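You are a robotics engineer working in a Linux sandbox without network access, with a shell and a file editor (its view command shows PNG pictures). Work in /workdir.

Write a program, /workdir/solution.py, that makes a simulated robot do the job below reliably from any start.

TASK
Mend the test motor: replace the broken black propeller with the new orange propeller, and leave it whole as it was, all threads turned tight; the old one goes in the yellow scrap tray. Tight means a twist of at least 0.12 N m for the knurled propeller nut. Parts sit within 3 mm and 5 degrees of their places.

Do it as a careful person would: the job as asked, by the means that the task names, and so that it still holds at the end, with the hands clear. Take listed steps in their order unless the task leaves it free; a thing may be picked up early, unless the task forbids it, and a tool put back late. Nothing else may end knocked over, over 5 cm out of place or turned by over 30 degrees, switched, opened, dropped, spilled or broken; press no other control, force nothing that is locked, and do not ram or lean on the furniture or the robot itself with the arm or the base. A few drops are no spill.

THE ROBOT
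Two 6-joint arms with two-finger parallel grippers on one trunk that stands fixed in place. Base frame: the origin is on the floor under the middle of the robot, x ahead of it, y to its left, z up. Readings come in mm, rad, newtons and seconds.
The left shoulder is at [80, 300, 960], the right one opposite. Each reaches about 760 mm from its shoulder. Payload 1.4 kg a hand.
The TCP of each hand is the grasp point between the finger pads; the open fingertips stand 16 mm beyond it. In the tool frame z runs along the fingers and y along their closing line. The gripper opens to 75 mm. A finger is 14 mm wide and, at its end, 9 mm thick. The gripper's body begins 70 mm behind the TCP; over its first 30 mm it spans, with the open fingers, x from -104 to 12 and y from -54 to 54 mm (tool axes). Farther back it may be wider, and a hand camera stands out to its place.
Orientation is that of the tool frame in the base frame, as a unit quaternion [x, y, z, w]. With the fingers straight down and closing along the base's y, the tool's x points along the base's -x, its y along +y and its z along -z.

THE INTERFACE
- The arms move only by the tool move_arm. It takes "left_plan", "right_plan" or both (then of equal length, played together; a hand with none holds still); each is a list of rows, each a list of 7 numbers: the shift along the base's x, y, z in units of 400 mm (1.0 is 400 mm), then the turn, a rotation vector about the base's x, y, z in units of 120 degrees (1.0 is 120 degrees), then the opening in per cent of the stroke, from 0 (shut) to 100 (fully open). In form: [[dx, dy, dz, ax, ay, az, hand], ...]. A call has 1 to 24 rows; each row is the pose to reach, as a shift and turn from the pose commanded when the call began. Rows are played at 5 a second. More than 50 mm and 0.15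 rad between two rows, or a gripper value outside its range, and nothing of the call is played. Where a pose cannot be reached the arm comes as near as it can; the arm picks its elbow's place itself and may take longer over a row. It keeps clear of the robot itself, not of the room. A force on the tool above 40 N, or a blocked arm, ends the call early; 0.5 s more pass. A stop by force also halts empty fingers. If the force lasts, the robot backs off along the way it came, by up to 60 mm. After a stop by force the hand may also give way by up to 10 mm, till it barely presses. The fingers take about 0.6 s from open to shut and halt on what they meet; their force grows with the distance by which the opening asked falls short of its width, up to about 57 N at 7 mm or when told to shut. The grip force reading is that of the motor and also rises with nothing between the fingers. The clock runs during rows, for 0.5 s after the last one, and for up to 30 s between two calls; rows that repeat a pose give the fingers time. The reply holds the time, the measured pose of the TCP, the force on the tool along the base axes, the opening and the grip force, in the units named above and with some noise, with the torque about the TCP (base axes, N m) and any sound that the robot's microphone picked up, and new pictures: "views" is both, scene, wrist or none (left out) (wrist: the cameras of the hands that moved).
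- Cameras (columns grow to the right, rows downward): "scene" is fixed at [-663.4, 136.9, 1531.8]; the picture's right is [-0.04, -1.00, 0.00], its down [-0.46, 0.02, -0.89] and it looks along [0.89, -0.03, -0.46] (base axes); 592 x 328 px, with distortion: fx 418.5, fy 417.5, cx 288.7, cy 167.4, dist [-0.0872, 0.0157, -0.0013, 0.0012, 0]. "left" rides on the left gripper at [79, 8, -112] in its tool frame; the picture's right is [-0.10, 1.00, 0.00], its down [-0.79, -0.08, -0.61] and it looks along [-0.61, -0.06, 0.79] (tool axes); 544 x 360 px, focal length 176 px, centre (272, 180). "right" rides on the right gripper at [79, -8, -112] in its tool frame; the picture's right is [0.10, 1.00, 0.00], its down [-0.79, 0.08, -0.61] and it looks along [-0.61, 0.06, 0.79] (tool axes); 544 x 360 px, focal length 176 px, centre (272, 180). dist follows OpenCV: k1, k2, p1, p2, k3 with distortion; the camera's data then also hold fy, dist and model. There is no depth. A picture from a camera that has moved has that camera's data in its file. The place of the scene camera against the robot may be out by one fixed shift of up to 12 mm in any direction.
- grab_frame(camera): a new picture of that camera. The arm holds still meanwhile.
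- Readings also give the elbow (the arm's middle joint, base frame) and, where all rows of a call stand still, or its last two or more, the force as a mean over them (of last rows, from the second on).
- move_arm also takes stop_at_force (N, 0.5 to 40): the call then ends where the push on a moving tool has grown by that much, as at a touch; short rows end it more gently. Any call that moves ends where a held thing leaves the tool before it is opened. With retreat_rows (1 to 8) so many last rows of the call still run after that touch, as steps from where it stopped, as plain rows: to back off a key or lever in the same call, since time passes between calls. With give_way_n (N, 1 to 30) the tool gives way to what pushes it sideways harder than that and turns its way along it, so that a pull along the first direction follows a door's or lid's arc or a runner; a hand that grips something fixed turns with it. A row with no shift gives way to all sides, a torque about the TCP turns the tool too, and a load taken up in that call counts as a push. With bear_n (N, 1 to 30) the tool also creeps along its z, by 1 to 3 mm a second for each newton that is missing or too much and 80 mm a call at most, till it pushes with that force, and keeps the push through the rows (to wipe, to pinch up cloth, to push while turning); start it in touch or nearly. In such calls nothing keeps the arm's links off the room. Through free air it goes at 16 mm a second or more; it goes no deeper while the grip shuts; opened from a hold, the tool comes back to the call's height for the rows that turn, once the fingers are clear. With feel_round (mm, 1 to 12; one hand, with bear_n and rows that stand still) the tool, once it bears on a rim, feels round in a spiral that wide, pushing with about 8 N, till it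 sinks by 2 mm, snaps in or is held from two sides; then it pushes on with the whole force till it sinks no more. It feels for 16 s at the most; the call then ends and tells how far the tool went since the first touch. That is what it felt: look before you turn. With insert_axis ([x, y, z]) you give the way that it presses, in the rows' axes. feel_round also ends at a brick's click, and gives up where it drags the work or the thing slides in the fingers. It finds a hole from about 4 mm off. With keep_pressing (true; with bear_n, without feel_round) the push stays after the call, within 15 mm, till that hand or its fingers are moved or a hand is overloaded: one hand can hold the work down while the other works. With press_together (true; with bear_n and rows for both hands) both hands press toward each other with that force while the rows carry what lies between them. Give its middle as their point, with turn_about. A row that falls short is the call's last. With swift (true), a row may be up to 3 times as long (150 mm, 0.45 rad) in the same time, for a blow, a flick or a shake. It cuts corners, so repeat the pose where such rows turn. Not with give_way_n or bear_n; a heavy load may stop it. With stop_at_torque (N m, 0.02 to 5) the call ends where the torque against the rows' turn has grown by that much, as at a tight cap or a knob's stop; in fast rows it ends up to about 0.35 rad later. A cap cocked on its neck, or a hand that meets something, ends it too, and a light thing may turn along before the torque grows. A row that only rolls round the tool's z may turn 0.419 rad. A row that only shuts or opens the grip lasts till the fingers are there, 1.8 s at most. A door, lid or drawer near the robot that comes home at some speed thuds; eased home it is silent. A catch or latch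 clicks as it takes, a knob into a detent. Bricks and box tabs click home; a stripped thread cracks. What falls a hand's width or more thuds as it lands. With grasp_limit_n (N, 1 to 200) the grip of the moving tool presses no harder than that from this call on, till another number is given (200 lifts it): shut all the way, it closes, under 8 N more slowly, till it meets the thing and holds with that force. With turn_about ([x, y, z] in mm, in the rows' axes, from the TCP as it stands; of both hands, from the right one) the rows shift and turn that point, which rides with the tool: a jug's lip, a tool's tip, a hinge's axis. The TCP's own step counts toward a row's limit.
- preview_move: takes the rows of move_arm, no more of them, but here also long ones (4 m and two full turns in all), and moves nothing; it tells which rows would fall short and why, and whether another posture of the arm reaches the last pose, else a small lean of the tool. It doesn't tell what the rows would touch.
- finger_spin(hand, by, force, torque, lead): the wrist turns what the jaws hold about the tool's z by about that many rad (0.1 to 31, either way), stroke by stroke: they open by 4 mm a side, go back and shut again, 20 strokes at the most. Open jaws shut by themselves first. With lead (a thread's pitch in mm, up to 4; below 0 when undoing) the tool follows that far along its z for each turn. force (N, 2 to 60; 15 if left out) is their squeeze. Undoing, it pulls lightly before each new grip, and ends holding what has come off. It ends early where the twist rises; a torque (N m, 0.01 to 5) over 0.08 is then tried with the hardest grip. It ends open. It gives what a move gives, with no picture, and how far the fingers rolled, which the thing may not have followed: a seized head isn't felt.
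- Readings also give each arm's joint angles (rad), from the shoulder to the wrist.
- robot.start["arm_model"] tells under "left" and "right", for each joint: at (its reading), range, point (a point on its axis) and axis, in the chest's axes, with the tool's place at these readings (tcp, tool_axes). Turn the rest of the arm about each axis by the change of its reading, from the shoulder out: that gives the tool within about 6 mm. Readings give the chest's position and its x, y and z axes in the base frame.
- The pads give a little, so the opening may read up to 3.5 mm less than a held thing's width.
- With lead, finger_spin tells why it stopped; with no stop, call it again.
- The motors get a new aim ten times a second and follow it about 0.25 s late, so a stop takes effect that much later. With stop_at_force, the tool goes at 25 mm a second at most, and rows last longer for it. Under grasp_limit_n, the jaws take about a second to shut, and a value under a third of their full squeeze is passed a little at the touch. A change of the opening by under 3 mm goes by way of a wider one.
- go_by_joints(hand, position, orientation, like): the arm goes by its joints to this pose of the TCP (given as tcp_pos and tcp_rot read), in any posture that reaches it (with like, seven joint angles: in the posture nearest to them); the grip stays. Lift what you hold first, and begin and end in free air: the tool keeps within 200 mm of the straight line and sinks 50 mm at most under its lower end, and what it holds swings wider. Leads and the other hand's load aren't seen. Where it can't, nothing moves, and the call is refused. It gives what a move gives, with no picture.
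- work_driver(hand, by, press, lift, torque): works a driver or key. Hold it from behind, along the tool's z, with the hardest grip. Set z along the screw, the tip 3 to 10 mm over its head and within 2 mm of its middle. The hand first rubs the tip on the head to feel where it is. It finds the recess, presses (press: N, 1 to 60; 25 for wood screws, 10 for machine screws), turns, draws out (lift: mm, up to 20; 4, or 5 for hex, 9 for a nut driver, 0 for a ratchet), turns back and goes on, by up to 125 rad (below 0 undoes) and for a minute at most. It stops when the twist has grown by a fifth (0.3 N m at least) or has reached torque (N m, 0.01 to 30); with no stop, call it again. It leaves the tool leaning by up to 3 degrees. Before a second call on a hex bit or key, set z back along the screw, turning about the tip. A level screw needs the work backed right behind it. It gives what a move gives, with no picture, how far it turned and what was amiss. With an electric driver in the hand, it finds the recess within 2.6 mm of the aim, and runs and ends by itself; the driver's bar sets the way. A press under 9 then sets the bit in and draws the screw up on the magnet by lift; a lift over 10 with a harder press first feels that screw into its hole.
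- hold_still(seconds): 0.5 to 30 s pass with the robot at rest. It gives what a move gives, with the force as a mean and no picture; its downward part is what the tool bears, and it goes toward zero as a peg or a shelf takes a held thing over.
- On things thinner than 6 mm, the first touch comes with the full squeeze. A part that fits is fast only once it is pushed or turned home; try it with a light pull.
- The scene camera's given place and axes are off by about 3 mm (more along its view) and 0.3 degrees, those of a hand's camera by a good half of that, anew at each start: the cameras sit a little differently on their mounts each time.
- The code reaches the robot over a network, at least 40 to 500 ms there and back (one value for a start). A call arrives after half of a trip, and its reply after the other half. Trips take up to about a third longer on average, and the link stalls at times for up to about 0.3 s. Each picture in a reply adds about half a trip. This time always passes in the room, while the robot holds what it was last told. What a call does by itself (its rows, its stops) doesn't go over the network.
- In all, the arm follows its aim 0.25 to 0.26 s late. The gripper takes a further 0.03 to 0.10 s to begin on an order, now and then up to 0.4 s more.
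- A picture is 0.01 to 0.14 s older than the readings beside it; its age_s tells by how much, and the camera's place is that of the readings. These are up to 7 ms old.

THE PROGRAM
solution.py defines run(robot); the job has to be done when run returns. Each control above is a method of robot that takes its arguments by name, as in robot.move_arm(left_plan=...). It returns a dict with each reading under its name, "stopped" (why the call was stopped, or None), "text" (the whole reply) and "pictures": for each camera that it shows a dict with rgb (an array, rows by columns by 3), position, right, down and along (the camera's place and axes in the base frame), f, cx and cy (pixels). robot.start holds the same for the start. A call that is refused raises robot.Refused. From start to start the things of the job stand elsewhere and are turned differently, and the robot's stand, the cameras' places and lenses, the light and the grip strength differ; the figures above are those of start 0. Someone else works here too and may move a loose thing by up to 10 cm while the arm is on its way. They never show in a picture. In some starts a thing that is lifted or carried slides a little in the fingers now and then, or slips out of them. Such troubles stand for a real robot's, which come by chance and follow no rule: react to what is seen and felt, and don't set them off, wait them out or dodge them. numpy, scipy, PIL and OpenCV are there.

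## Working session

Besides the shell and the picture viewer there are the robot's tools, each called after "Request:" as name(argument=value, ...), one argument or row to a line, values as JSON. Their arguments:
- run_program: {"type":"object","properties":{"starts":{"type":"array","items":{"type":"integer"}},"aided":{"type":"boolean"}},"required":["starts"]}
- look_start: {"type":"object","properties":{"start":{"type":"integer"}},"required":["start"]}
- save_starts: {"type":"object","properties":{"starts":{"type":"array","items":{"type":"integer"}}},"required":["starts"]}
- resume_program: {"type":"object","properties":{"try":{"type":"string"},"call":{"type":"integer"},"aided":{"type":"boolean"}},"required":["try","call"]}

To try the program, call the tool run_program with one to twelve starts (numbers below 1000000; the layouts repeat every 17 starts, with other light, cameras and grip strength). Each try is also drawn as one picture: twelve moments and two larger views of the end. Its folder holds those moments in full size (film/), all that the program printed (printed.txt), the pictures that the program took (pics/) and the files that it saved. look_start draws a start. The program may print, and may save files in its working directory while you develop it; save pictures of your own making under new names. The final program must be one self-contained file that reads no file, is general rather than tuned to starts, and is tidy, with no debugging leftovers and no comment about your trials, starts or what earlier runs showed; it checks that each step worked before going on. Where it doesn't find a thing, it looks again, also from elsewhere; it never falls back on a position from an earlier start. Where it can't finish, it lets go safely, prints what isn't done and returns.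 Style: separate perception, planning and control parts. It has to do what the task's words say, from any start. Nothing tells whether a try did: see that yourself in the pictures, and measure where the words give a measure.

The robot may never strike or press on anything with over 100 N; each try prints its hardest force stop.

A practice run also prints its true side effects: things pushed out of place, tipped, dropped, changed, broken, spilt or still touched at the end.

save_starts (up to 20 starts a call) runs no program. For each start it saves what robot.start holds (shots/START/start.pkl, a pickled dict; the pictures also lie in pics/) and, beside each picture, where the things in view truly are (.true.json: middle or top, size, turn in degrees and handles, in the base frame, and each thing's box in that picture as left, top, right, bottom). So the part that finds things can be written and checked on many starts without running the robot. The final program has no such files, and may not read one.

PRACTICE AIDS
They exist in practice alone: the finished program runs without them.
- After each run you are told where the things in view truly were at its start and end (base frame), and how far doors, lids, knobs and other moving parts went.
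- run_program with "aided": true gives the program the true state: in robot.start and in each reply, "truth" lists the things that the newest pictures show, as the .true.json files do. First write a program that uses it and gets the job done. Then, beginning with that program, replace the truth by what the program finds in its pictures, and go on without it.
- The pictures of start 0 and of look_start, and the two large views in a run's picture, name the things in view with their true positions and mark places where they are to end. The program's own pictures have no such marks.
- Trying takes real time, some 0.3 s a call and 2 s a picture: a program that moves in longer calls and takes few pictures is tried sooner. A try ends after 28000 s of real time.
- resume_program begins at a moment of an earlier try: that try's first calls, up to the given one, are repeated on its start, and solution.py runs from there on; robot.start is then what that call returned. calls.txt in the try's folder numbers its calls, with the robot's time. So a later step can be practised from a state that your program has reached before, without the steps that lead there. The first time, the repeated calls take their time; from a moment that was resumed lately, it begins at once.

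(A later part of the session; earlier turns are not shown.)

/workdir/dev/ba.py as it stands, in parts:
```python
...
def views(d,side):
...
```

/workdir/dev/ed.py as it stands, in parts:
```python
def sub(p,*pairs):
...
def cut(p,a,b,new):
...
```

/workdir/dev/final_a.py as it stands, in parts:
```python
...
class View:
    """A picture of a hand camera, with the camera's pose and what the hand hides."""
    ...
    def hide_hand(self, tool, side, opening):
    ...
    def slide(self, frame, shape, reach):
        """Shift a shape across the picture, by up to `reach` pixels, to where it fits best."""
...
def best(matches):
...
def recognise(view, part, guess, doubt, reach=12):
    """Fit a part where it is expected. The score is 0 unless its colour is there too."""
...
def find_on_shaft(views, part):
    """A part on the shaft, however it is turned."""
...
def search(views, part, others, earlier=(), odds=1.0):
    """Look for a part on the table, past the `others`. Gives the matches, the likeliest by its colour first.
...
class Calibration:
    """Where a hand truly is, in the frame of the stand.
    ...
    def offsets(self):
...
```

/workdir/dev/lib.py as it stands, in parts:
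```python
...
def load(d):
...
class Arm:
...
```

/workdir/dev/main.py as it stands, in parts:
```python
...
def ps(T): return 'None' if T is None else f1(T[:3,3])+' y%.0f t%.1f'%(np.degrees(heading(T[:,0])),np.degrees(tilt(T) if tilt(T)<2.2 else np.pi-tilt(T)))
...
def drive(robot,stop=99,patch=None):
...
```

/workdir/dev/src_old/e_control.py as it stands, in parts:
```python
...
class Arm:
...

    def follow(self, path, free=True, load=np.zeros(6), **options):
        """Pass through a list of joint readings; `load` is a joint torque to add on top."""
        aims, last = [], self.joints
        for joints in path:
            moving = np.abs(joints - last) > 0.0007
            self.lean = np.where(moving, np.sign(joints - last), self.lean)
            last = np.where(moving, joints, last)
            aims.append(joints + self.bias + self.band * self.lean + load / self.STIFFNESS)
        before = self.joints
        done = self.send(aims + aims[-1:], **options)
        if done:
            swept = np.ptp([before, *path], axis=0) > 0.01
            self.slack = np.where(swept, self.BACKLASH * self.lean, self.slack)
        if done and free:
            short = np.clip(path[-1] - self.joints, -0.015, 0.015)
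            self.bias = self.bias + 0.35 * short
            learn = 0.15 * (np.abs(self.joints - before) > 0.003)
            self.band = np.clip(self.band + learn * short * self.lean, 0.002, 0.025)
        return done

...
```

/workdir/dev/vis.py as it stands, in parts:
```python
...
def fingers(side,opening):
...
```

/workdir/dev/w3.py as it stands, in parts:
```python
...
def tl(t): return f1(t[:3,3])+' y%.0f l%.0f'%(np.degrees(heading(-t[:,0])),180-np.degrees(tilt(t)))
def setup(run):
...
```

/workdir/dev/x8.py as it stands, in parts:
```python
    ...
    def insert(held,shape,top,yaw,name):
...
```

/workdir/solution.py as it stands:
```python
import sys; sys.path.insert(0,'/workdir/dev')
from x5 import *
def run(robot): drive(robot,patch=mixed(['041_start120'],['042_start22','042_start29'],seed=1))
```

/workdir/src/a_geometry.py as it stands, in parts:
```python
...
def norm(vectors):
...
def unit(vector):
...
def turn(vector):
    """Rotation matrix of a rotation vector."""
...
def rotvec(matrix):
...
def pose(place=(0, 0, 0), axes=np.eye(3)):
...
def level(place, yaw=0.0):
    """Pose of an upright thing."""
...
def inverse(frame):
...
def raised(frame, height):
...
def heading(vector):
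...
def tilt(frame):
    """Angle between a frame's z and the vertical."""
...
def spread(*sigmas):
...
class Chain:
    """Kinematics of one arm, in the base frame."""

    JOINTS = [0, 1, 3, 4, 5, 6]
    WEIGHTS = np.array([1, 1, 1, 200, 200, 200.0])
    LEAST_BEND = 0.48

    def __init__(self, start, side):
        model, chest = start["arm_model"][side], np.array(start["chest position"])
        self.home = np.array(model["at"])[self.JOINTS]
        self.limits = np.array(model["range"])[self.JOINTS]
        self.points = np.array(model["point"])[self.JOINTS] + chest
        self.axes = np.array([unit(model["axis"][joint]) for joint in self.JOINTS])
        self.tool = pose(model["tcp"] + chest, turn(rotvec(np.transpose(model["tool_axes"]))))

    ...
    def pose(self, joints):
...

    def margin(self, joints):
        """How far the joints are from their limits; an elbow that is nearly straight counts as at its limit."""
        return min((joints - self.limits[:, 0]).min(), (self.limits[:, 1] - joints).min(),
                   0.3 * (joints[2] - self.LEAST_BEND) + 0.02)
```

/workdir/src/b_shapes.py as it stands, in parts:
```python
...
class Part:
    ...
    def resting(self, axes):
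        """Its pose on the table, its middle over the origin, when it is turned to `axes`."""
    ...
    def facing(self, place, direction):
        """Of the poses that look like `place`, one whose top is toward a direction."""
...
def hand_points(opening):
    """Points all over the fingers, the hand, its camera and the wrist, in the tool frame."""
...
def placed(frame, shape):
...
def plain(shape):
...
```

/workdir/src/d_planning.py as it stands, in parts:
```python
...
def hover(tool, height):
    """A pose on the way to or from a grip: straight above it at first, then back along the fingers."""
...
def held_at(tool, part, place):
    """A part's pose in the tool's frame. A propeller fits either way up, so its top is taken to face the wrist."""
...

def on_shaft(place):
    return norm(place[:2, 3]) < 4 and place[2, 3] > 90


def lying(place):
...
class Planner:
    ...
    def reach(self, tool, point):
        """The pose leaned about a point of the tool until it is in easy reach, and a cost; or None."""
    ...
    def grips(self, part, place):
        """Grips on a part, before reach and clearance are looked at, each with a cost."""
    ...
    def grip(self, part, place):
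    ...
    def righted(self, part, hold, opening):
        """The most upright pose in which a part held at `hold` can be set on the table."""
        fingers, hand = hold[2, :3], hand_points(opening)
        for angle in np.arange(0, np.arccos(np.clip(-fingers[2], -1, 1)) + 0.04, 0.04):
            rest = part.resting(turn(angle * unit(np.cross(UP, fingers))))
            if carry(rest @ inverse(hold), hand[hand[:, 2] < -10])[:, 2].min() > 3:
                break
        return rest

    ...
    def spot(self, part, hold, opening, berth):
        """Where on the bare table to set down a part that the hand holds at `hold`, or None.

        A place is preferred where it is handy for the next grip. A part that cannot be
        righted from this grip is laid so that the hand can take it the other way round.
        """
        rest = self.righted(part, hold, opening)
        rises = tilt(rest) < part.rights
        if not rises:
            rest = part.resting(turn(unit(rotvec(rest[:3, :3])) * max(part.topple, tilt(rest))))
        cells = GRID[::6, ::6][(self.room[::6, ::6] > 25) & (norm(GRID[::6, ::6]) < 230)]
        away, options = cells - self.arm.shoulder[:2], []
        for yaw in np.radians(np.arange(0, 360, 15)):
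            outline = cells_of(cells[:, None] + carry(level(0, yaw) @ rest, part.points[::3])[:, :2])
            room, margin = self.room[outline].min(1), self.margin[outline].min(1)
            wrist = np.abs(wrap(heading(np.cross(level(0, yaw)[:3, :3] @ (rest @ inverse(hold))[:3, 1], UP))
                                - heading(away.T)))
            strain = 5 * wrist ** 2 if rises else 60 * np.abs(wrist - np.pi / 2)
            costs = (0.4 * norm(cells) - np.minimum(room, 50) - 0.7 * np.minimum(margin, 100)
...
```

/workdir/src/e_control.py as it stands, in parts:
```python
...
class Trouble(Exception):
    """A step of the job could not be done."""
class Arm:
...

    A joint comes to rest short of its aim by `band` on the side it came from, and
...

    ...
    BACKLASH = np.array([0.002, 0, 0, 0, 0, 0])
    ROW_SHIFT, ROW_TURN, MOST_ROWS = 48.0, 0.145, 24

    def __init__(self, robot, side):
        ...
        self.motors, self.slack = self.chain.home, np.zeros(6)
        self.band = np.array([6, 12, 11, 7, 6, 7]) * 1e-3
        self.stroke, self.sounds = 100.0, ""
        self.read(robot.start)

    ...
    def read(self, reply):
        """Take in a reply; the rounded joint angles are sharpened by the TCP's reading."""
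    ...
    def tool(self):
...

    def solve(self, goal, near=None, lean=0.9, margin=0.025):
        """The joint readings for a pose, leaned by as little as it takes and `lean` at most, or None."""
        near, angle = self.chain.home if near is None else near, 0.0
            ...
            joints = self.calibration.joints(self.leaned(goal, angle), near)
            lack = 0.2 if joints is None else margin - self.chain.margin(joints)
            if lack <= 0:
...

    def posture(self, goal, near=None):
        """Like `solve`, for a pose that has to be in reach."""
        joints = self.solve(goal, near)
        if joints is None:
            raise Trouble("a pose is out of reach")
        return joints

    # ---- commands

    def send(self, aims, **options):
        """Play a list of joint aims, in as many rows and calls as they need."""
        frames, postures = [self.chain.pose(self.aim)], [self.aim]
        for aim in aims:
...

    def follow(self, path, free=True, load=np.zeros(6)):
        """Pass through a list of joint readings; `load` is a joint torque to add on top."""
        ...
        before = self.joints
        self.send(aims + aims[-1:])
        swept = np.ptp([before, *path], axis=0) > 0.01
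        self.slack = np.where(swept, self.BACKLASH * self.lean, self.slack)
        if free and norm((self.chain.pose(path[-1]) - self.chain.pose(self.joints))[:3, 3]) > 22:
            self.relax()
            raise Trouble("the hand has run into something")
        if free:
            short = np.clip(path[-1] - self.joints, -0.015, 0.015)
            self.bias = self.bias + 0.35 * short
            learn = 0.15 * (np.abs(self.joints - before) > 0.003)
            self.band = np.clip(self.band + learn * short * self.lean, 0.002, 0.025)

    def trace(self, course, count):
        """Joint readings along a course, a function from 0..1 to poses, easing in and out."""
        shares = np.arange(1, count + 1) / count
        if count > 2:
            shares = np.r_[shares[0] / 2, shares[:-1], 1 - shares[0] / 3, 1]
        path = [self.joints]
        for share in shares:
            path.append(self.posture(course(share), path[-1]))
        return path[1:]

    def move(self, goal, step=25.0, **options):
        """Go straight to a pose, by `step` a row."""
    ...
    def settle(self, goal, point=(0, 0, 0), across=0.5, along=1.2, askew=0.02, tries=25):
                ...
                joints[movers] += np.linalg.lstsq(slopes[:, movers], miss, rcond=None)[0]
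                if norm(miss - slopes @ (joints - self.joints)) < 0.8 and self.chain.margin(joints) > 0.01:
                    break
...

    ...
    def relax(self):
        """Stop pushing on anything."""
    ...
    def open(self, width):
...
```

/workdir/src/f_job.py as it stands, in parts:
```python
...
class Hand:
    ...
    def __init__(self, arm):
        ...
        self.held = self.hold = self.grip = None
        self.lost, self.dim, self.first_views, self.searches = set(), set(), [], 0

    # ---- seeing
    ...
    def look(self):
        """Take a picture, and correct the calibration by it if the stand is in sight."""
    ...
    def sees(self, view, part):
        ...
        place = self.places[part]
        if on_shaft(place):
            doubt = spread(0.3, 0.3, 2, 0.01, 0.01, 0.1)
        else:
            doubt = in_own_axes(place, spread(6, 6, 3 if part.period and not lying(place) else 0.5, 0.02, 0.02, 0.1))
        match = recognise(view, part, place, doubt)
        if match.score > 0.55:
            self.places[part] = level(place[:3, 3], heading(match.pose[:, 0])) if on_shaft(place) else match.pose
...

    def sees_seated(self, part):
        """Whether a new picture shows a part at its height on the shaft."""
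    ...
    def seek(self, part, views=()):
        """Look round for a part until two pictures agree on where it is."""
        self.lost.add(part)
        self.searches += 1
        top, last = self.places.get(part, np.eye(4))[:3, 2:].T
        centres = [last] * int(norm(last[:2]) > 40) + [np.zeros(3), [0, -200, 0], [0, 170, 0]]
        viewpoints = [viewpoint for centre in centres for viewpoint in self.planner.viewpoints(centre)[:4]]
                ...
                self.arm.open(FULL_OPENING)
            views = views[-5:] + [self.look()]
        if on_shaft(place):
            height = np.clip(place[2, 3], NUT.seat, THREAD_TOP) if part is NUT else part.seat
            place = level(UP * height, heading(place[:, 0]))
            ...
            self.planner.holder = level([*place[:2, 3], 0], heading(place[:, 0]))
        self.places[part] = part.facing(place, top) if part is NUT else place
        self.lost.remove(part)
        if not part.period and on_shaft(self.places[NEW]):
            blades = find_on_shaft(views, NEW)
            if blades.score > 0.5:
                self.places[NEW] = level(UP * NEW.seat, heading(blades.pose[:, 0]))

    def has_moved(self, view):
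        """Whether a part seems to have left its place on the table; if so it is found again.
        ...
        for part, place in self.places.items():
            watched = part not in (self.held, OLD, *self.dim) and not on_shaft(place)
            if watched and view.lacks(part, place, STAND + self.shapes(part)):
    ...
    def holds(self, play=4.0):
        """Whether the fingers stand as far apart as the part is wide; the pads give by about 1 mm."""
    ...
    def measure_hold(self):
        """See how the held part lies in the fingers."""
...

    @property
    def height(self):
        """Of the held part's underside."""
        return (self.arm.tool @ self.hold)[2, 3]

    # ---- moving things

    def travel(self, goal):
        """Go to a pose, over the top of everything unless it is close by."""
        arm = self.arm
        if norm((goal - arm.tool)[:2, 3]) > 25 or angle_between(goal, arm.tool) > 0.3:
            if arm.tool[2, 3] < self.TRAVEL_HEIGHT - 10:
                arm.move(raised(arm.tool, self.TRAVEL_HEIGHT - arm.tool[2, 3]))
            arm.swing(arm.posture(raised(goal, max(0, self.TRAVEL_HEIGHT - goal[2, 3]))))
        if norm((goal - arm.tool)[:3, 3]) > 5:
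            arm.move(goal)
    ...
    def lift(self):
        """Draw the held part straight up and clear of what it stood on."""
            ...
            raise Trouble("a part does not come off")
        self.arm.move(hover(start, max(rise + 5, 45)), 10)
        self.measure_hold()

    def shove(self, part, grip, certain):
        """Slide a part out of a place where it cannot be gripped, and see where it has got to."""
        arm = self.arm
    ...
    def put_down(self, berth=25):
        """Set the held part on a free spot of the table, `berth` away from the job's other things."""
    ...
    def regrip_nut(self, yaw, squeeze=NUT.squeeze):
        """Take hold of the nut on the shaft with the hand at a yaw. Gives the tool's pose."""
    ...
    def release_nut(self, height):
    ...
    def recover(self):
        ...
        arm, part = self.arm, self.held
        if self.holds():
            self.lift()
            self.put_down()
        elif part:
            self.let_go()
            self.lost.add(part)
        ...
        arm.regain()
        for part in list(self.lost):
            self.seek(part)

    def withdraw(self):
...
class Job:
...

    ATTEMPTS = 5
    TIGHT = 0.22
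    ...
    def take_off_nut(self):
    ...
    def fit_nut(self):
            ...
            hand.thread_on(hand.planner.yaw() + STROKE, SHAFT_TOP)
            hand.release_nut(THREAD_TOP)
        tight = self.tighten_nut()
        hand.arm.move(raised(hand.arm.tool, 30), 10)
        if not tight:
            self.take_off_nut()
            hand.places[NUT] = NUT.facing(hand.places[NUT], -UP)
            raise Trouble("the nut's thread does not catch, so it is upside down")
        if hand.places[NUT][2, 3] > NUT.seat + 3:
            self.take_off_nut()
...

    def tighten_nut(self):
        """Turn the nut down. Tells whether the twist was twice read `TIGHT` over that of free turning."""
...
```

```bash
cd /workdir/dev; cat > n1.py <<'E'
"""visual height of the nut on the shaft, against the truth"""
from core import *
import os
class R: pass
for run in sorted(glob.glob('../runs/04[24]_start*')):
    if not os.path.exists(run+'/log.pkl'): continue
    L=load(run);T={t['name']:t for t in L[0][2]['truth']}
    S=level([*T['red nose cone']['centre'][:2],740],np.radians(T['red nose cone']['yaw']+90));o=[];arm=None;was=0
    for i,(n,kw,r) in enumerate(L):
        if not(i and kw.get('views')): continue
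        T={t['name']:t for t in r.get('truth',[])};nut,new=T.get('knurled propeller nut'),T.get('orange propeller')
        if not(nut and new and 830<new['centre'][2]<850 and norm(nut['centre'][:2]-S[:2,3])<5): was=0;continue
        z=nut['centre'][2]-746
        if z>118: was=0;continue
        was+=1
        if was>2: continue
        side='left' if 'left_plan' in kw else 'right'
        if arm is None: rb=R();rb.start=L[0][2];arm=Arm(rb,side)
        arm.read(r);cal=Calibration(arm.chain,arm.mount,S);v=View(r['pictures'][side],cal.tool(arm.joints)@arm.mount);v.hide_hand(cal.tool(arm.joints),side,r[side+'_opening'])
        sh=STAND+placed(level(UP*NEW.seat,np.radians(new['yaw'])-heading(S[:,0])),plain(NEW.shape))+placed(level(UP*112),plain(NUT.shape))
        m=best([v.fit(np.eye(4),sh,spread(10,10,10,.08,.08,.08),v.slide(np.eye(4),sh,k),(8,5,3,2,2)) for k in (10,25)])
        v.camera=inverse(m.pose)@v.camera
        f=find_on_shaft([v,v],NUT);g=recognise(v,NUT,level(UP*109),spread(0.3,0.3,3,.01,.01,.1))
        o.append('%.0f: %.1f(%.2f) %.1f(%.2f) s%.2f'%(z,f.pose[2,3],f.score,g.pose[2,3],g.score,m.score))
    print(run[8:],' | '.join(o[:4]))
E
python n1.py
```

```text
042_start17 109: 109.9(0.74) 110.5(0.78) s1.00 | 109: 111.3(0.73) 110.5(0.57) s1.00
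042_start18 115: 119.0(0.73) 116.9(0.70) s1.00 | 115: 118.4(0.73) 116.6(0.77) s1.00 | 109: 109.0(0.00) 109.0(0.00) s0.97 | 109: 112.9(0.00) 109.0(0.00) s0.99
042_start19 115: 117.1(0.72) 115.2(0.72) s0.99 | 115: 115.5(0.65) 115.0(0.72) s0.99 | 109: 112.3(0.00) 109.0(0.00) s1.00 | 109: 112.6(0.00) 109.0(0.00) s1.00
042_start20 115: 118.5(0.70) 116.9(0.74) s0.98 | 115: 118.9(0.75) 115.7(0.70) s0.98 | 109: 109.0(0.00) 109.0(0.00) s0.98 | 109: 109.0(0.00) 109.0(0.00) s0.87
042_start21 115: 119.2(0.84) 117.3(0.84) s0.99 | 115: 118.0(0.84) 117.1(0.87) s0.99
042_start22 115: 116.5(0.71) 115.3(0.66) s1.00 | 115: 115.7(0.74) 114.3(0.74) s1.00 | 109: 108.4(0.00) 109.0(0.00) s0.99 | 109: 108.3(0.00) 109.0(0.00) s0.99
042_start23 115: 119.3(0.88) 115.9(0.83) s1.00 | 115: 117.7(0.89) 115.5(0.87) s1.00 | 109: 111.1(0.49) 108.8(0.36) s0.94 | 109: 109.0(0.00) 109.0(0.00) s0.98
042_start24 
042_start25 
042_start26 
042_start27 
042_start29 115: 118.5(0.96) 116.7(0.96) s1.00 | 115: 118.0(0.96) 116.4(0.93) s1.00
044_start120 109: 110.3(0.72) 109.8(0.72) s0.95 | 109: 111.7(0.74) 109.8(0.70) s0.95 | 109: 110.9(0.78) 110.3(0.71) s0.97 | 109: 111.1(0.67) 110.6(0.70) s1.00
044_start22 109: 109.2(0.84) 109.7(0.83) s0.99 | 109: 108.4(0.82) 107.7(0.78) s0.99 | 115: 115.7(0.74) 113.7(0.76) s0.98 | 115: 116.1(0.79) 113.5(0.68) s0.98
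044_start28 115: 114.7(0.74) 115.6(0.63) s0.98 | 115: 114.6(0.74) 115.4(0.62) s1.00 | 109: 113.7(0.00) 109.0(0.00) s1.00 | 109: 108.9(0.00) 109.0(0.00) s0.98
044_start29 
044_start30 115: 119.8(0.74) 117.3(0.76) s1.00 | 115: 118.0(0.73) 117.2(0.73) s1.00 | 109: 108.9(0.00) 109.0(0.00) s0.98 | 109: 108.5(0.00) 109.0(0.00) s0.98
044_start31 115: 114.4(0.68) 115.5(0.60) s0.98 | 115: 113.8(0.65) 114.3(0.63) s1.00 | 109: 113.3(0.67) 109.6(0.64) s0.97 | 109: 106.9(0.88) 109.0(0.60) s0.95
044_start32 
044_start33 115: 113.2(0.74) 113.9(0.70) s0.99 | 115: 113.9(0.67) 113.6(0.67) s0.99 | 109: 107.8(0.00) 109.0(0.00) s0.96 | 109: 107.3(0.00) 109.0(0.00) s0.95
044_start34 
044_start37 
044_start40 115: 115.4(0.96) 114.6(0.93) s1.00 | 115: 114.4(0.89) 114.5(0.96) s1.00
044_start41 115: 117.1(0.68) 115.0(0.72) s1.00 | 115: 116.3(0.70) 115.3(0.63) s1.00 | 109: 113.2(0.71) 109.7(0.76) s1.00 | 109: 109.6(0.68) 107.9(0.75) s1.00
```

```bash
cd /workdir; cat dev/ed.py; cat > /tmp/e1.py <<'E'
import sys; sys.path.insert(0,'/workdir/dev')
from ed import *
sub('e',
('''        self.band = np.array([6, 12, 11, 7, 6, 7]) * 1e-3
''','''        self.band = np.array([6, 12, 11, 7, 6, 7]) * 1e-3
        self.wrist_stop = np.inf
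'''),
('''    def solve(self, goal, near=None, lean=0.9, margin=0.025):
''','''    @property
    def limits(self):
        """The range of each joint's readings. A joint that reads too low meets its upper stop sooner."""
        limits = self.chain.limits
        lower, upper = (limits - 1.5 * self.calibration.offsets[:, None]).T
        upper[3] = min(upper[3], self.wrist_stop)
        return np.maximum(lower, limits[:, 0]), np.minimum(upper, limits[:, 1])

    def margin(self, joints):
        """How far the joints are from their stops; an elbow that is nearly straight counts as at its stop."""
        lower, upper = self.limits
        return min((joints - lower).min(), (upper - joints).min(), 0.3 * (joints[2] - self.LEAST_BEND) + 0.02)

    def solve(self, goal, near=None, lean=0.9, margin=0.025):
'''),
('margin - self.chain.margin(joints)','margin - self.margin(joints)'),
('self.chain.margin(joints) > 0.01','self.margin(joints) > 0.01'),
('''    ROW_SHIFT, ROW_TURN''','''    LEAST_BEND = 0.48
    ROW_SHIFT, ROW_TURN'''),
('''        """Like `solve`, for a pose that has to be in reach."""
        joints = self.solve(goal, near)
        if joints is None:
            raise Trouble("a pose is out of reach")
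        return joints
''','''        """Like `solve`, for a pose that has to be in reach or, if no lean helps, very nearly so."""
        joints = self.solve(goal, near)
        if joints is None:
            joints = self.solve(goal, near, margin=-0.15)
        if joints is None:
            raise Trouble("a pose is out of reach")
        lower, upper = self.limits
        return np.clip(joints, lower + 0.02, upper - 0.02)
'''),
('''    def follow(self, path, free=True, load=np.zeros(6)):''','''    def follow(self, path, free=True, load=np.zeros(6), **options):'''),
('''        self.send(aims + aims[-1:])
''','''        self.send(aims + aims[-1:], **options)
'''),
('''        if free and norm((self.chain.pose(path[-1]) - self.chain.pose(self.joints))[:3, 3]) > 22:
            self.relax()
            raise Trouble("the hand has run into something")
        if free:
            short = np.clip(path[-1] - self.joints, -0.015, 0.015)
            self.bias = self.bias + 0.35 * short
            learn = 0.15 * (np.abs(self.joints - before) > 0.003)
            self.band = np.clip(self.band + learn * short * self.lean, 0.002, 0.025)
''','''        if free:
            self.learn(before, path[-1])

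    def learn(self, start, goal):
        """Draw conclusions from how far short of its goal a move through free air has ended."""
        short = goal - self.joints
        if self.joints[3] > 1.25 and short[3] > 0.05 and np.abs(short[:3]).max() < 0.04:
            self.wrist_stop = self.joints[3]
            self.relax()
        elif norm((self.chain.pose(goal) - self.chain.pose(self.joints))[:3, 3]) > 22:
            self.relax()
            raise Trouble("the hand has run into something")
        else:
            short, moved = np.clip(short, -0.015, 0.015), np.abs(self.joints - start) > 0.003
            self.bias = self.bias + 0.35 * short
            self.band = np.clip(self.band + 0.15 * moved * short * self.lean, 0.002, 0.025)
'''))
cut('a','\n    def margin(self, joints):',None,'') if False else None
s=open('/workdir/src/a_geometry.py').read();s=s[:s.index('\n    def margin(self, joints):')].replace('    LEAST_BEND = 0.48\n','');open('/workdir/src/a_geometry.py','w').write(s)
E
python /tmp/e1.py; tail -5 src/a_geometry.py; grep -n "chain.margin\|LEAST_BEND" src/*.py dev/*.py | head
```

```text
def sub(p,*pairs):
    import glob
    p=glob.glob('/workdir/src/'+p+'*.py')[0];s=open(p).read()
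    for a,b in pairs:
        assert s.count(a)==1,(p,a,s.count(a));s=s.replace(a,b)
    open(p,'w').write(s)
def cut(p,a,b,new):
    import glob
    p=glob.glob('/workdir/src/'+p+'*.py')[0];s=open(p).read();assert s.count(a)==1,(a,s.count(a));i=s.index(a);j=s.index(b,i+1) if b else len(s)
    open(p,'w').write(s[:i]+new+s[j:])
                return joints
            jacobian = jacobian * self.WEIGHTS[:, None]
            step = np.linalg.solve(jacobian.T @ jacobian + 4 * np.eye(6), jacobian.T @ miss)
            joints = joints + step * min(1, 0.4 / np.abs(step).max())
        return None
src/e_control.py:20:    LEAST_BEND = 0.48
src/e_control.py:90:        return min((joints - lower).min(), (upper - joints).min(), 0.3 * (joints[2] - self.LEAST_BEND) + 0.02)
dev/e1.py:4:    LEAST_BEND = 0.48
dev/e1.py:9:                   0.3 * (joints[2] - self.LEAST_BEND) + 0.02)'''))
dev/final_a.py:128:    LEAST_BEND = 0.48
dev/final_a.py:170:                   0.3 * (joints[2] - self.LEAST_BEND) + 0.02)
dev/final_a.py:1188:            lack = 0.2 if joints is None else margin - self.chain.margin(joints)
dev/final_a.py:1295:                if norm(miss - slopes @ (joints - self.joints)) < 0.8 and self.chain.margin(joints) > 0.01:
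```

```bash
cd /workdir/dev; python - <<'E'
from core import *
import glob,os,re
for run in sorted(glob.glob('../runs/04[24]_start*')):
    if not os.path.exists(run+'/log.pkl'): continue
    L=load(run);txt=open(run+'/out.txt').read()
    m=re.search(r'^\s*(\d+)\s+\d+\s+took nose cone',txt,re.M);i=int(m.group(1))
    side='left' if 'left_plan' in L[i][1] else 'right'
    q=lambda k:np.array(L[k][2][side+'_joint angles'])[Chain.JOINTS]
    n=int(run.split('start')[1]);print(n,n%17,side[0],q(i),'true J4 %.2f'%(np.pi-q(i)[1]-q(i)[2]),'lifted %.2f'%(np.pi-q(i+2)[1]-q(i+2)[2]))
E
```

```text
17 0 l [ 0.41  0.57  1.54  1.04  1.59 -0.26] true J4 1.04 lifted 1.20
18 1 r [0.46 0.73 1.26 1.13 1.57 1.74] true J4 1.15 lifted 1.31
19 2 r [ 0.42  0.67  1.37  1.06  1.53 -0.95] true J4 1.11 lifted 1.26
20 3 r [ 0.46  0.67  1.36  1.06  1.61 -0.94] true J4 1.11 lifted 1.28
21 4 l [ 0.71  0.73  1.25  1.14  1.49 -0.94] true J4 1.16 lifted 1.32
22 5 r [ 0.55  0.79  1.17  1.22  1.58 -1.23] true J4 1.18 lifted 1.35
23 6 l [ 0.33  0.42  1.77  0.96  1.56 -0.22] true J4 0.95 lifted 1.10
24 7 r [ 0.58  0.62  1.45  1.05  1.54 -0.73] true J4 1.08 lifted 1.23
25 8 r [ 0.73  0.72  1.27  1.18  1.63 -1.23] true J4 1.15 lifted 1.31
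26 9 l [ 0.74  0.72  1.26  1.1   1.56 -0.97] true J4 1.15 lifted 1.31
27 10 r [ 0.7   0.71  1.28  1.09  1.58 -0.73] true J4 1.14 lifted 1.30
29 12 l [0.51 0.47 1.67 0.95 1.55 0.03] true J4 1.00 lifted 1.16
120 1 r [0.46 0.73 1.26 1.13 1.57 1.74] true J4 1.15 lifted 1.31
22 5 r [ 0.55  0.79  1.17  1.22  1.59 -1.24] true J4 1.18 lifted 1.35
28 11 r [0.48 0.72 1.28 1.09 1.6  1.73] true J4 1.14 lifted 1.29
29 12 l [0.51 0.47 1.68 0.95 1.55 0.03] true J4 0.99 lifted 1.16
30 13 r [0.46 0.79 1.17 1.22 1.59 1.75] true J4 1.17 lifted 1.33
31 14 r [0.48 0.72 1.28 1.1  1.6  1.73] true J4 1.14 lifted 1.31
32 15 r [ 0.51  0.48  1.66  0.89  1.58 -0.76] true J4 1.00 lifted 1.17
33 16 r [ 0.43  0.68  1.35  1.08  1.57 -0.93] true J4 1.11 lifted 1.28
34 0 l [ 0.41  0.56  1.54  1.03  1.58 -0.27] true J4 1.04 lifted 1.20
37 3 r [ 0.46  0.65  1.38  1.04  1.6  -0.94] true J4 1.11 lifted 1.27
40 6 l [ 0.33  0.42  1.77  0.97  1.57 -0.21] true J4 0.95 lifted 1.12
41 7 r [ 0.58  0.62  1.45  1.05  1.54 -0.73] true J4 1.08 lifted 1.23
```

```bash
cd /workdir; cat > /tmp/e2.py <<'E'
import sys; sys.path.insert(0,'/workdir/dev')
from ed import *
cut('e','''    def posture(self, goal, near=None):''','''    # ---- commands''','''    def posture(self, goal, near=None):
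        """Like `solve`, for a pose that has to be reached; if no lean helps, a joint may stay a little short."""
        joints = self.solve(goal, near)
        if joints is not None:
            return joints
        joints = self.solve(goal, near, margin=-0.15)
        if joints is None or joints[2] < self.LEAST_BEND - 0.03:
            raise Trouble("a pose is out of reach")
        lower, upper = self.limits
        return np.clip(joints, lower + 0.02, upper - 0.02)

''')
sub('d',
('''        fingers, hand = hold[2, :3], hand_points(opening)
        for angle in np.arange(0, np.arccos(np.clip(-fingers[2], -1, 1)) + 0.04, 0.04):
''','''        fingers, hand = hold[2, :3], hand_points(opening)
        if abs(hold[1, 2]) > 0.7:
            return as_held(part, hold)
        for angle in np.arange(0, np.arccos(np.clip(-fingers[2], -1, 1)) + 0.04, 0.04):
'''),
('''def on_shaft(place):''','''def as_held(part, hold):
    """The pose in which a held part meets the table when the fingers point straight down."""
    return part.resting(FINGERS_DOWN @ hold[:3, :3])


def on_shaft(place):'''),
('''        """Where on the bare table to set down a part that the hand holds at `hold`, or None.

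        A place is preferred where it is handy for the next grip. A part that cannot be
        righted from this grip is laid so that the hand can take it the other way round.
        """
        rest = self.righted(part, hold, opening)
        rises = tilt(rest) < part.rights
        if not rises:
            rest = part.resting(turn(unit(rotvec(rest[:3, :3])) * max(part.topple, tilt(rest))))
        cells =''','''        """Where and how to set down a part that the hand holds at `hold`, or None.

        A part that cannot be righted from this grip is laid on its side, to be taken the other way round.
        """
        rest = self.righted(part, hold, opening)
        if tilt(rest) >= part.rights:
            rest = part.resting(turn(unit(np.cross(UP, rest[:3, 2])) * (max(part.topple, tilt(rest)) - tilt(rest)))
                                @ rest[:3, :3])
        for room, axes in product((berth, 10), (rest, as_held(part, hold))):
            place = self.free_place(part, hold, opening, room, axes)
            if place is not None:
                return place
        return None

    def free_place(self, part, hold, opening, berth, rest):
        """A place on the bare table for a part at `rest`, preferably a handy one; or None."""
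        rises = tilt(rest) < part.rights
        cells ='''),
)
sub('f',
('''        self.lost, self.dim, self.first_views, self.searches = set(), set(), [], 0
''','''        self.lost, self.sought, self.dim = set(), set(), set()
        self.first_views, self.searches = [], 0
'''),
('''        self.lost.add(part)
        self.searches += 1
''','''        self.lost.add(part)
        self.sought.add(part)
        self.searches += 1
'''),
('''            views = views[-5:] + [self.look()]
''','''            views = views[-5:] + [self.look()]
            self.has_moved(views[-1])
'''),
('''        self.places[part] = part.facing(place, top) if part is NUT else place
        self.lost.remove(part)
        if not part.period and on_shaft(self.places[NEW]):
            blades = find_on_shaft(views, NEW)
            if blades.score > 0.5:
                self.places[NEW] = level(UP * NEW.seat, heading(blades.pose[:, 0]))
''','''        if part is NUT and (lying(place) or top[2] < -0.7):
            place = NUT.facing(place, top)
        self.places[part] = place
        self.lost.remove(part)
        if not part.period:
            self.watch_blades(views)

    def watch_blades(self, views):
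        """See how the new propeller is turned, which is free to swing until the nut is tight."""
        if self.held is not NEW and on_shaft(self.places[NEW]):
            blades = find_on_shaft(views, NEW)
            if blades.score > 0.5:
                self.places[NEW] = level(UP * NEW.seat, heading(blades.pose[:, 0]))
'''),
('watched = part not in (self.held, OLD, *self.dim) and','watched = part not in (self.held, OLD, *self.lost, *self.dim) and'),
('''        self.arm.move(hover(start, max(rise + 5, 45)), 10)
        self.measure_hold()
''','''        self.arm.move(hover(start, max(rise + 5, 45)), 10)
        view = self.measure_hold()
        if on_shaft(start @ self.hold):
            self.watch_blades([view, view])
'''),
('''        if self.holds():
            self.lift()
            self.put_down()
''','''        if self.holds():
            if self.height < SHAFT_TOP + 15:
                self.lift()
            self.put_down()
'''),
('''        for part in list(self.lost):
            self.seek(part)
''','''        while self.lost:
            self.seek(next(iter(self.lost)))
'''),
('ATTEMPTS = 5','ATTEMPTS = 6'),
('''            hand.release_nut(THREAD_TOP)
        tight = self.tighten_nut()
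        hand.arm.move(raised(hand.arm.tool, 30), 10)
        if not tight:
            self.take_off_nut()
            hand.places[NUT] = NUT.facing(hand.places[NUT], -UP)
            raise Trouble("the nut's thread does not catch, so it is upside down")
''','''            hand.release_nut(THREAD_TOP)
            if NUT in hand.sought and hand.sees_seated(NUT):
                self.reject_nut()
        if not self.tighten_nut():
            self.reject_nut()
        hand.arm.move(raised(hand.arm.tool, 30), 10)
'''),
('''    def tighten_nut(self):''','''    def reject_nut(self):
        """A nut that is upside down slides over the thread. Set it aside, to be turned over."""
        hand = self.hand
        hand.places[NUT] = level(UP * NUT.seat)
        hand.regrip_nut(hand.planner.yaw())
        hand.lift()
        hand.put_down()
        hand.places[NUT] = NUT.facing(hand.places[NUT], -UP)
        raise Trouble("the nut's thread does not catch")

    def tighten_nut(self):'''),
)
E
python /tmp/e2.py; cd dev; cat w3.py | head -40; cat build.sh
```

```text
"""offline grips for awkward places"""
from w1 import *
from main import ps,f1
def tl(t): return f1(t[:3,3])+' y%.0f l%.0f'%(np.degrees(heading(-t[:,0])),180-np.degrees(tilt(t)))
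def setup(run):
    a,V=loadviews(run);T=truths(run);h=Hand(a);h.places[OLD]=level(UP*98,np.pi/2);P=Planner(a,bare_table(V),h.places);h.planner=P
    n=T['orange propeller'];h.places[NEW]=raised(n,-5);P.holder=raised(n,-31);h.places[TRAY]=raised(T['yellow scrap tray'],-15)@level(0,np.pi/2);return h,P
if __name__=='__main__':
  rng=np.random.default_rng(1)
  for run in sys.argv[1:]:
    h,P=setup('../runs/024_start'+run);del h.places[CONE]
    for part in (NUT,CONE,NEW):
        if part is NEW: h.places.pop(OLD,0)
        bad=[];n=0
        while n<10:
            ly=rng.random()<(0.3 if part.period else 0.6);p=level([*rng.uniform(-90,90,2),0],rng.uniform(-3.2,3.2))
            if rng.random()<0.3: p=level([*P.holder[:2,3],0])@level(p[:3,3]*0.6,heading(p[:,0]))
            if abs(p[0,3])<50 and abs(p[1,3])<60: p=raised(p,7.3)
            p=p@part.resting(turn([part.topple*ly,0,0]));pts=carry(p,part.points)
            if part.period: pts=carry(p,np.c_[np.arange(-100,101,4.),np.zeros(51),np.full(51,6)])
            g=min(gap(pts,np.eye(4),STAND[2:]),gap(pts,P.holder,HOLDER),gap(pts,np.eye(4),[BASE]) if p[2,3]-part.resting(p[:3,:3])[2,3]<1 else 99)
            if g<(6 if part.period else 0.5) or g>15 or np.abs(p[:2,3]).max()<25: continue
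            n+=1;h.places[part]=p;G=P.grip(part,p)
            if G is None:
                t=time.time();G=P.shove(part,p);bad.append('%s%s%s(%ds)'%(f1(p[:2,3]),'L'*ly,'+' if G else '!!',time.time()-t))
        del h.places[part];print(run,part.name,len(bad),*bad)
# usage: build.sh final|dev
cd /workdir
if [ "$1" = final ]; then cat src/[a-z]_*.py > solution.py; else printf "import sys; sys.path.insert(0,'/workdir/dev')\nfrom main import run\n" > solution.py; fi
wc -l solution.py
```

```bash
cd /workdir; python - <<'E'
import sys; sys.path.insert(0,'/workdir/dev')
from ed import *
sub('f',('''        if on_shaft(place):
            height = np.clip(place[2, 3], NUT.seat, THREAD_TOP) if part is NUT else part.seat
            place = level(UP * height, heading(place[:, 0]))
''','''        if on_shaft(place):
            height = np.clip(place[2, 3], NUT.seat, THREAD_TOP) if part is NUT else part.seat
            place = level(UP * height, heading(place[:, 0]))
        elif part is NUT and (lying(place) or top[2] < -0.7):
            place = NUT.facing(place, top)
'''),('''        if part is NUT and (lying(place) or top[2] < -0.7):
            place = NUT.facing(place, top)
        self.places[part] = place
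''','''        self.places[part] = place
'''))
E
cd dev; cat > rp.py <<'E'
"""rp.py RUN [last]: replay a log against the present code, to see that it runs; stops where the calls differ"""
from main import *
import os
L=load('../runs/'+sys.argv[1]);last=int(sys.argv[2]) if len(sys.argv)>2 else 9999
class Refused(Exception): pass
class Rp:
    start=L[0][2];Refused=Refused;i=0
    def __getattr__(s,name):
        def f(**kw):
            s.i+=1
            if s.i>min(last,len(L)-1): raise SystemExit('end')
            for j in range(s.i,min(s.i+12,len(L))):
                n,k,r=L[j]
                if bool(k.get('views'))==bool(kw.get('views')) and n==name and ('grasp_limit_n' in k)==('grasp_limit_n' in kw): s.i=j;return r
                if k.get('views') or 'grasp_limit_n' in k: break
            s.i-=1;return L[s.i][2]
        return f
os.makedirs('/tmp/rp',exist_ok=True);os.chdir('/tmp/rp');drive(Rp())
E
(timeout 500 python rp.py 044_start33 60; grep -v screw /tmp/rp/out.txt | tail -12 | cut -c1-150) & 
timeout 550 python - <<'E'
from w3 import *
h,P=setup('../runs/024_start29');del h.places[CONE];h.places.pop(OLD);h.places[NEW]=level(UP*98,np.pi/2)
p=level([107,-23,0],np.radians(149))@NUT.resting(turn([np.pi/2,0,0]));h.places[NUT]=p
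for G,c in P.grips(NUT,p):
    if G.width==12: break
hold=held_at(G.tool,NUT,p);t=time.time();print(ps(P.spot(NUT,hold,G.opening,25)),time.time()-t)
p=level([-60,-120,0])@NUT.resting(turn([np.pi,0,0]));h.places[NUT]=p;G=P.grip(NUT,p);print(tl(G.tool));t=time.time();s=P.spot(NUT,held_at(G.tool,NUT,p),G.opening,25);print(ps(s),time.time()-t)
p=level([*s[:2,3],0])@NUT.resting(turn(unit(np.cross(UP,s[:3,2]))*(np.pi/2-tilt(s)))@s[:3,:3]);h.places[NUT]=p;G=P.grip(NUT,p);print(ps(p),tl(G.tool),G.width);s=P.spot(NUT,held_at(G.tool,NUT,p),G.opening,25);print(ps(s))
E
wait
```

```text
Mishap: the hand has run into something.
Mishap: a part does not come off.
  35   87 STEP 2 take off the nut
Mishap: the hand has run into something.
Mishap: the hand has run into something.
Mishap: the hand has run into something.
Mishap: the hand has run into something.
Mishap: the hand has run into something.
Mishap: the hand has run into something.
  57   87 FAILED
Mishap: the hand has run into something.
  63   87 ENDTraceback (most recent call last):
  File "<stdin>", line 6, in <module>
  File "/workdir/src/d_planning.py", line 236, in spot
    place = self.free_place(part, hold, opening, room, axes)
  File "/workdir/src/d_planning.py", line 262, in free_place
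    and self.arm.solve(hover(tool, 40), lean=0, margin=0.05) is not None
        ~~~~~~~~~~~~~~^^^^^^^^^^^^^^^^^^^^^^^^^^^^^^^^^^^^^^
  File "/workdir/src/e_control.py", line 97, in solve
    lack = 0.2 if joints is None else margin - self.margin(joints)
                                               ~~~~~~~~~~~^^^^^^^^
  File "/workdir/src/e_control.py", line 89, in margin
    lower, upper = self.limits
                   ^^^^^^^^^^^
  File "/workdir/src/e_control.py", line 84, in limits
    upper[3] = min(upper[3], self.wrist_stop)
                             ^^^^^^^^^^^^^^^
AttributeError: 'Arm' object has no attribute 'wrist_stop'
```

```bash
cd /workdir/dev; grep -n "def loadviews" -A14 w1.py; grep -v screw /tmp/rp/out.txt | head -24 | cut -c1-150; grep -v screw ../runs/044_start33/out.txt | head -12 | cut -c1-150
```

```text
3:def loadviews(run):
4-    D=pickle.load(open(run+'/views.pkl','rb'));V=[]
5-    for rgb,f,c,h,cam,q in D['views']:
6-        v=View(dict(rgb=rgb,f=f,cx=c[0]+.5,cy=c[1]+.5),cam);v.hidden=h;v.joints=q;V.append(v)
7-    a=Arm.__new__(Arm);a.__dict__.update(D['arm']);return a,V
8-def truths(run):
9-    L=load(run);T={}
10-    for n,kw,r in L:
11-        for t in r.get('truth') or []: T[t['name']]=t
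12-    c=T['red nose cone'];S=inverse(level([*c['centre'][:2],740],np.radians(T['broken black propeller']['yaw']+90)))
13-    return {k:S@level(t['centre'],np.radians(t['yaw'])) for k,t in T.items() if 'centre' in t}
14-if __name__=='__main__':
15-  ims=[]
16-  for run in sorted(glob.glob('../runs/024_*')):
17-    a,V=loadviews(run);T=truths(run);t0=time.time();o=run[-7:]
   0    0 STEP 0 find the motor, the tray and the new propeller
  14   38  FOUND orange propeller [95.3 -52.2 25.4] y75 t3.8  TRUE [94.0 -53.0 25.5] y-105 t0 1 4 views 0.98
  14   38  FOUND scrap tray [49.8 208.6 1.6] y0 t2.4  1 4 views 0.90
  14   38 STEP 1 take off the nose cone
  18   63  sees nose cone [0.0 0.0 110.0] y-0 t0.0  TRUE [0.0 0.0 110.0] y-90 t0
  21   67  sees nose cone [0.0 0.0 110.0] y-0 t0.0  TRUE [0.0 0.0 110.0] y-90 t0
  24   72  took nose cone [0.4 0.3 129.5] y-101 t0.8 square op 33.3
  25   76   heard: pop
  27   78  hold [0.3 0.7 19.5] d [-0.6 0.4 -0.0 0.2 -0.7 -0.0] at [0.5 0.3 155.1] y-0 t0.8  TRUE [1.0 0.0 156.0] y-90 t0
  27   78  spot nose cone [-16.0 -136.0 -0.4] y-120 t0.0
Mishap: the hand has run into something.
Mishap: a part does not come off.
  35   87 STEP 2 take off the nut
Mishap: the hand has run into something.
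Mishap: the hand has run into something.
Mishap: the hand has run into something.
Mishap: the hand has run into something.
Mishap: the hand has run into something.
Mishap: the hand has run into something.
  57   87 FAILED
Mishap: the hand has run into something.
  63   87 END
   0    0 PLAN {6: np.int64(4), 4: np.int64(26)}
   0    0 STEP 0 find the motor, the tray and the new propeller
  14   38  FOUND orange propeller [94.8 -52.2 25.4] y75 t2.0  TRUE [94.0 -53.0 25.5] y-105 t0 1 4 views 0.99
  14   38  FOUND scrap tray [49.7 208.0 1.9] y0 t2.4  1 4 views 0.99
  14   38 STEP 1 take off the nose cone
  18   63  sees nose cone [0.0 0.0 110.0] y-0 t0.0  TRUE [0.0 0.0 110.0] y-90 t0
  21   67  sees nose cone [0.0 0.0 110.0] y1 t0.0  TRUE [0.0 0.0 110.0] y-90 t0
  24   72  took nose cone [0.4 0.4 129.5] y-100 t0.8 square op 33.3
  25   76   heard: pop
  27   78  hold [0.4 0.5 19.6] d [-0.4 0.3 -0.1 0.3 -1.1 0.0] at [0.8 0.3 154.9] y1 t1.3  TRUE [1.0 0.0 156.0] y-90 t0
  27   78  spot nose cone [-28.0 -136.0 -0.4] y-90 t0.0
  30   88  hold [0.1 0.4 19.7] d [0.1 0.3 -0.0 0.1 -0.2 0.0] at [-28.7 -135.3 36.1] y-90 t0.3  TRUE [-29.0 -136.0 37.0] y179 t2
```

```bash
cd /workdir/dev; sed -i "s/a.__dict__.update(D\['arm'\]);/a.__dict__.update(D['arm']);a.wrist_stop=np.inf;/" w1.py; timeout 550 python - <<'E'
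from w3 import *
h,P=setup('../runs/024_start29');del h.places[CONE];h.places.pop(OLD);h.places[NEW]=level(UP*98,np.pi/2)
p=level([107,-23,0],np.radians(149))@NUT.resting(turn([np.pi/2,0,0]));h.places[NUT]=p
for G,c in P.grips(NUT,p):
    if G.width==12: break
hold=held_at(G.tool,NUT,p);t=time.time();print(ps(P.spot(NUT,hold,G.opening,25)),time.time()-t)
for run in ('29','18','32','22'):
  h,P=setup('../runs/024_start'+run);del h.places[CONE];h.places.pop(OLD);h.places[NEW]=level(UP*98,np.pi/2)
  p=level([-60,-120,0])@NUT.resting(turn([np.pi,0,0]));h.places[NUT]=p;G=P.grip(NUT,p);print(run,tl(G.tool));t=time.time();s=P.spot(NUT,held_at(G.tool,NUT,p),G.opening,25);print(ps(s),time.time()-t)
  p=level([*s[:2,3],0])@NUT.resting(turn(unit(np.cross(UP,s[:3,2]))*(np.pi/2-tilt(s)))@s[:3,:3]);h.places[NUT]=p;G=P.grip(NUT,p);print(ps(p),tl(G.tool),G.width);s=P.spot(NUT,held_at(G.tool,NUT,p),G.opening,25);print(ps(s))
E
```

```text
[107.0 2.8 11.5] y-150 t90.0 2.5257532596588135
29 [-62.5 -121.7 18.4] y-146 l17
[116.4 61.6 14.6] y23 t110.0 15.693121433258057
[116.8 67.6 11.5] y-4 t90.0 [116.2 58.7 21.0] y-94 l17 23.0
[104.1 70.1 3.8] y-58 t20.6
18 [-59.8 -122.9 18.4] y-85 l17
[-66.4 -142.9 14.6] y24 t110.0 5.197003602981567
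[-69.0 -137.5 11.5] y25 t90.0 [-65.1 -145.6 21.0] y-65 l17 23.0
[-29.9 -136.9 3.8] y120 t20.6
32 [-59.7 -122.9 18.4] y-84 l17
[104.9 -21.6 14.6] y-173 t110.0 9.256954431533813
[105.8 -27.5 11.5] y-171 t90.0 [104.9 -21.6 21.5] y99 l0 23.0
[-77.3 100.5 6.7] y164 t39.0
22 [-59.4 -122.9 18.4] y-78 l17
[-65.8 -142.6 14.6] y14 t110.0 12.328750610351562
[-67.7 -137.0 11.5] y18 t90.0 [-64.8 -145.5 21.0] y-72 l17 23.0
[-17.8 -137.2 3.8] y134 t20.6
```

```bash
cd /workdir; cat solution.py
```

```text
import sys; sys.path.insert(0,'/workdir/dev')
from x5 import *
def run(robot): drive(robot,patch=mixed(['041_start120'],['042_start22','042_start29'],seed=1))
```

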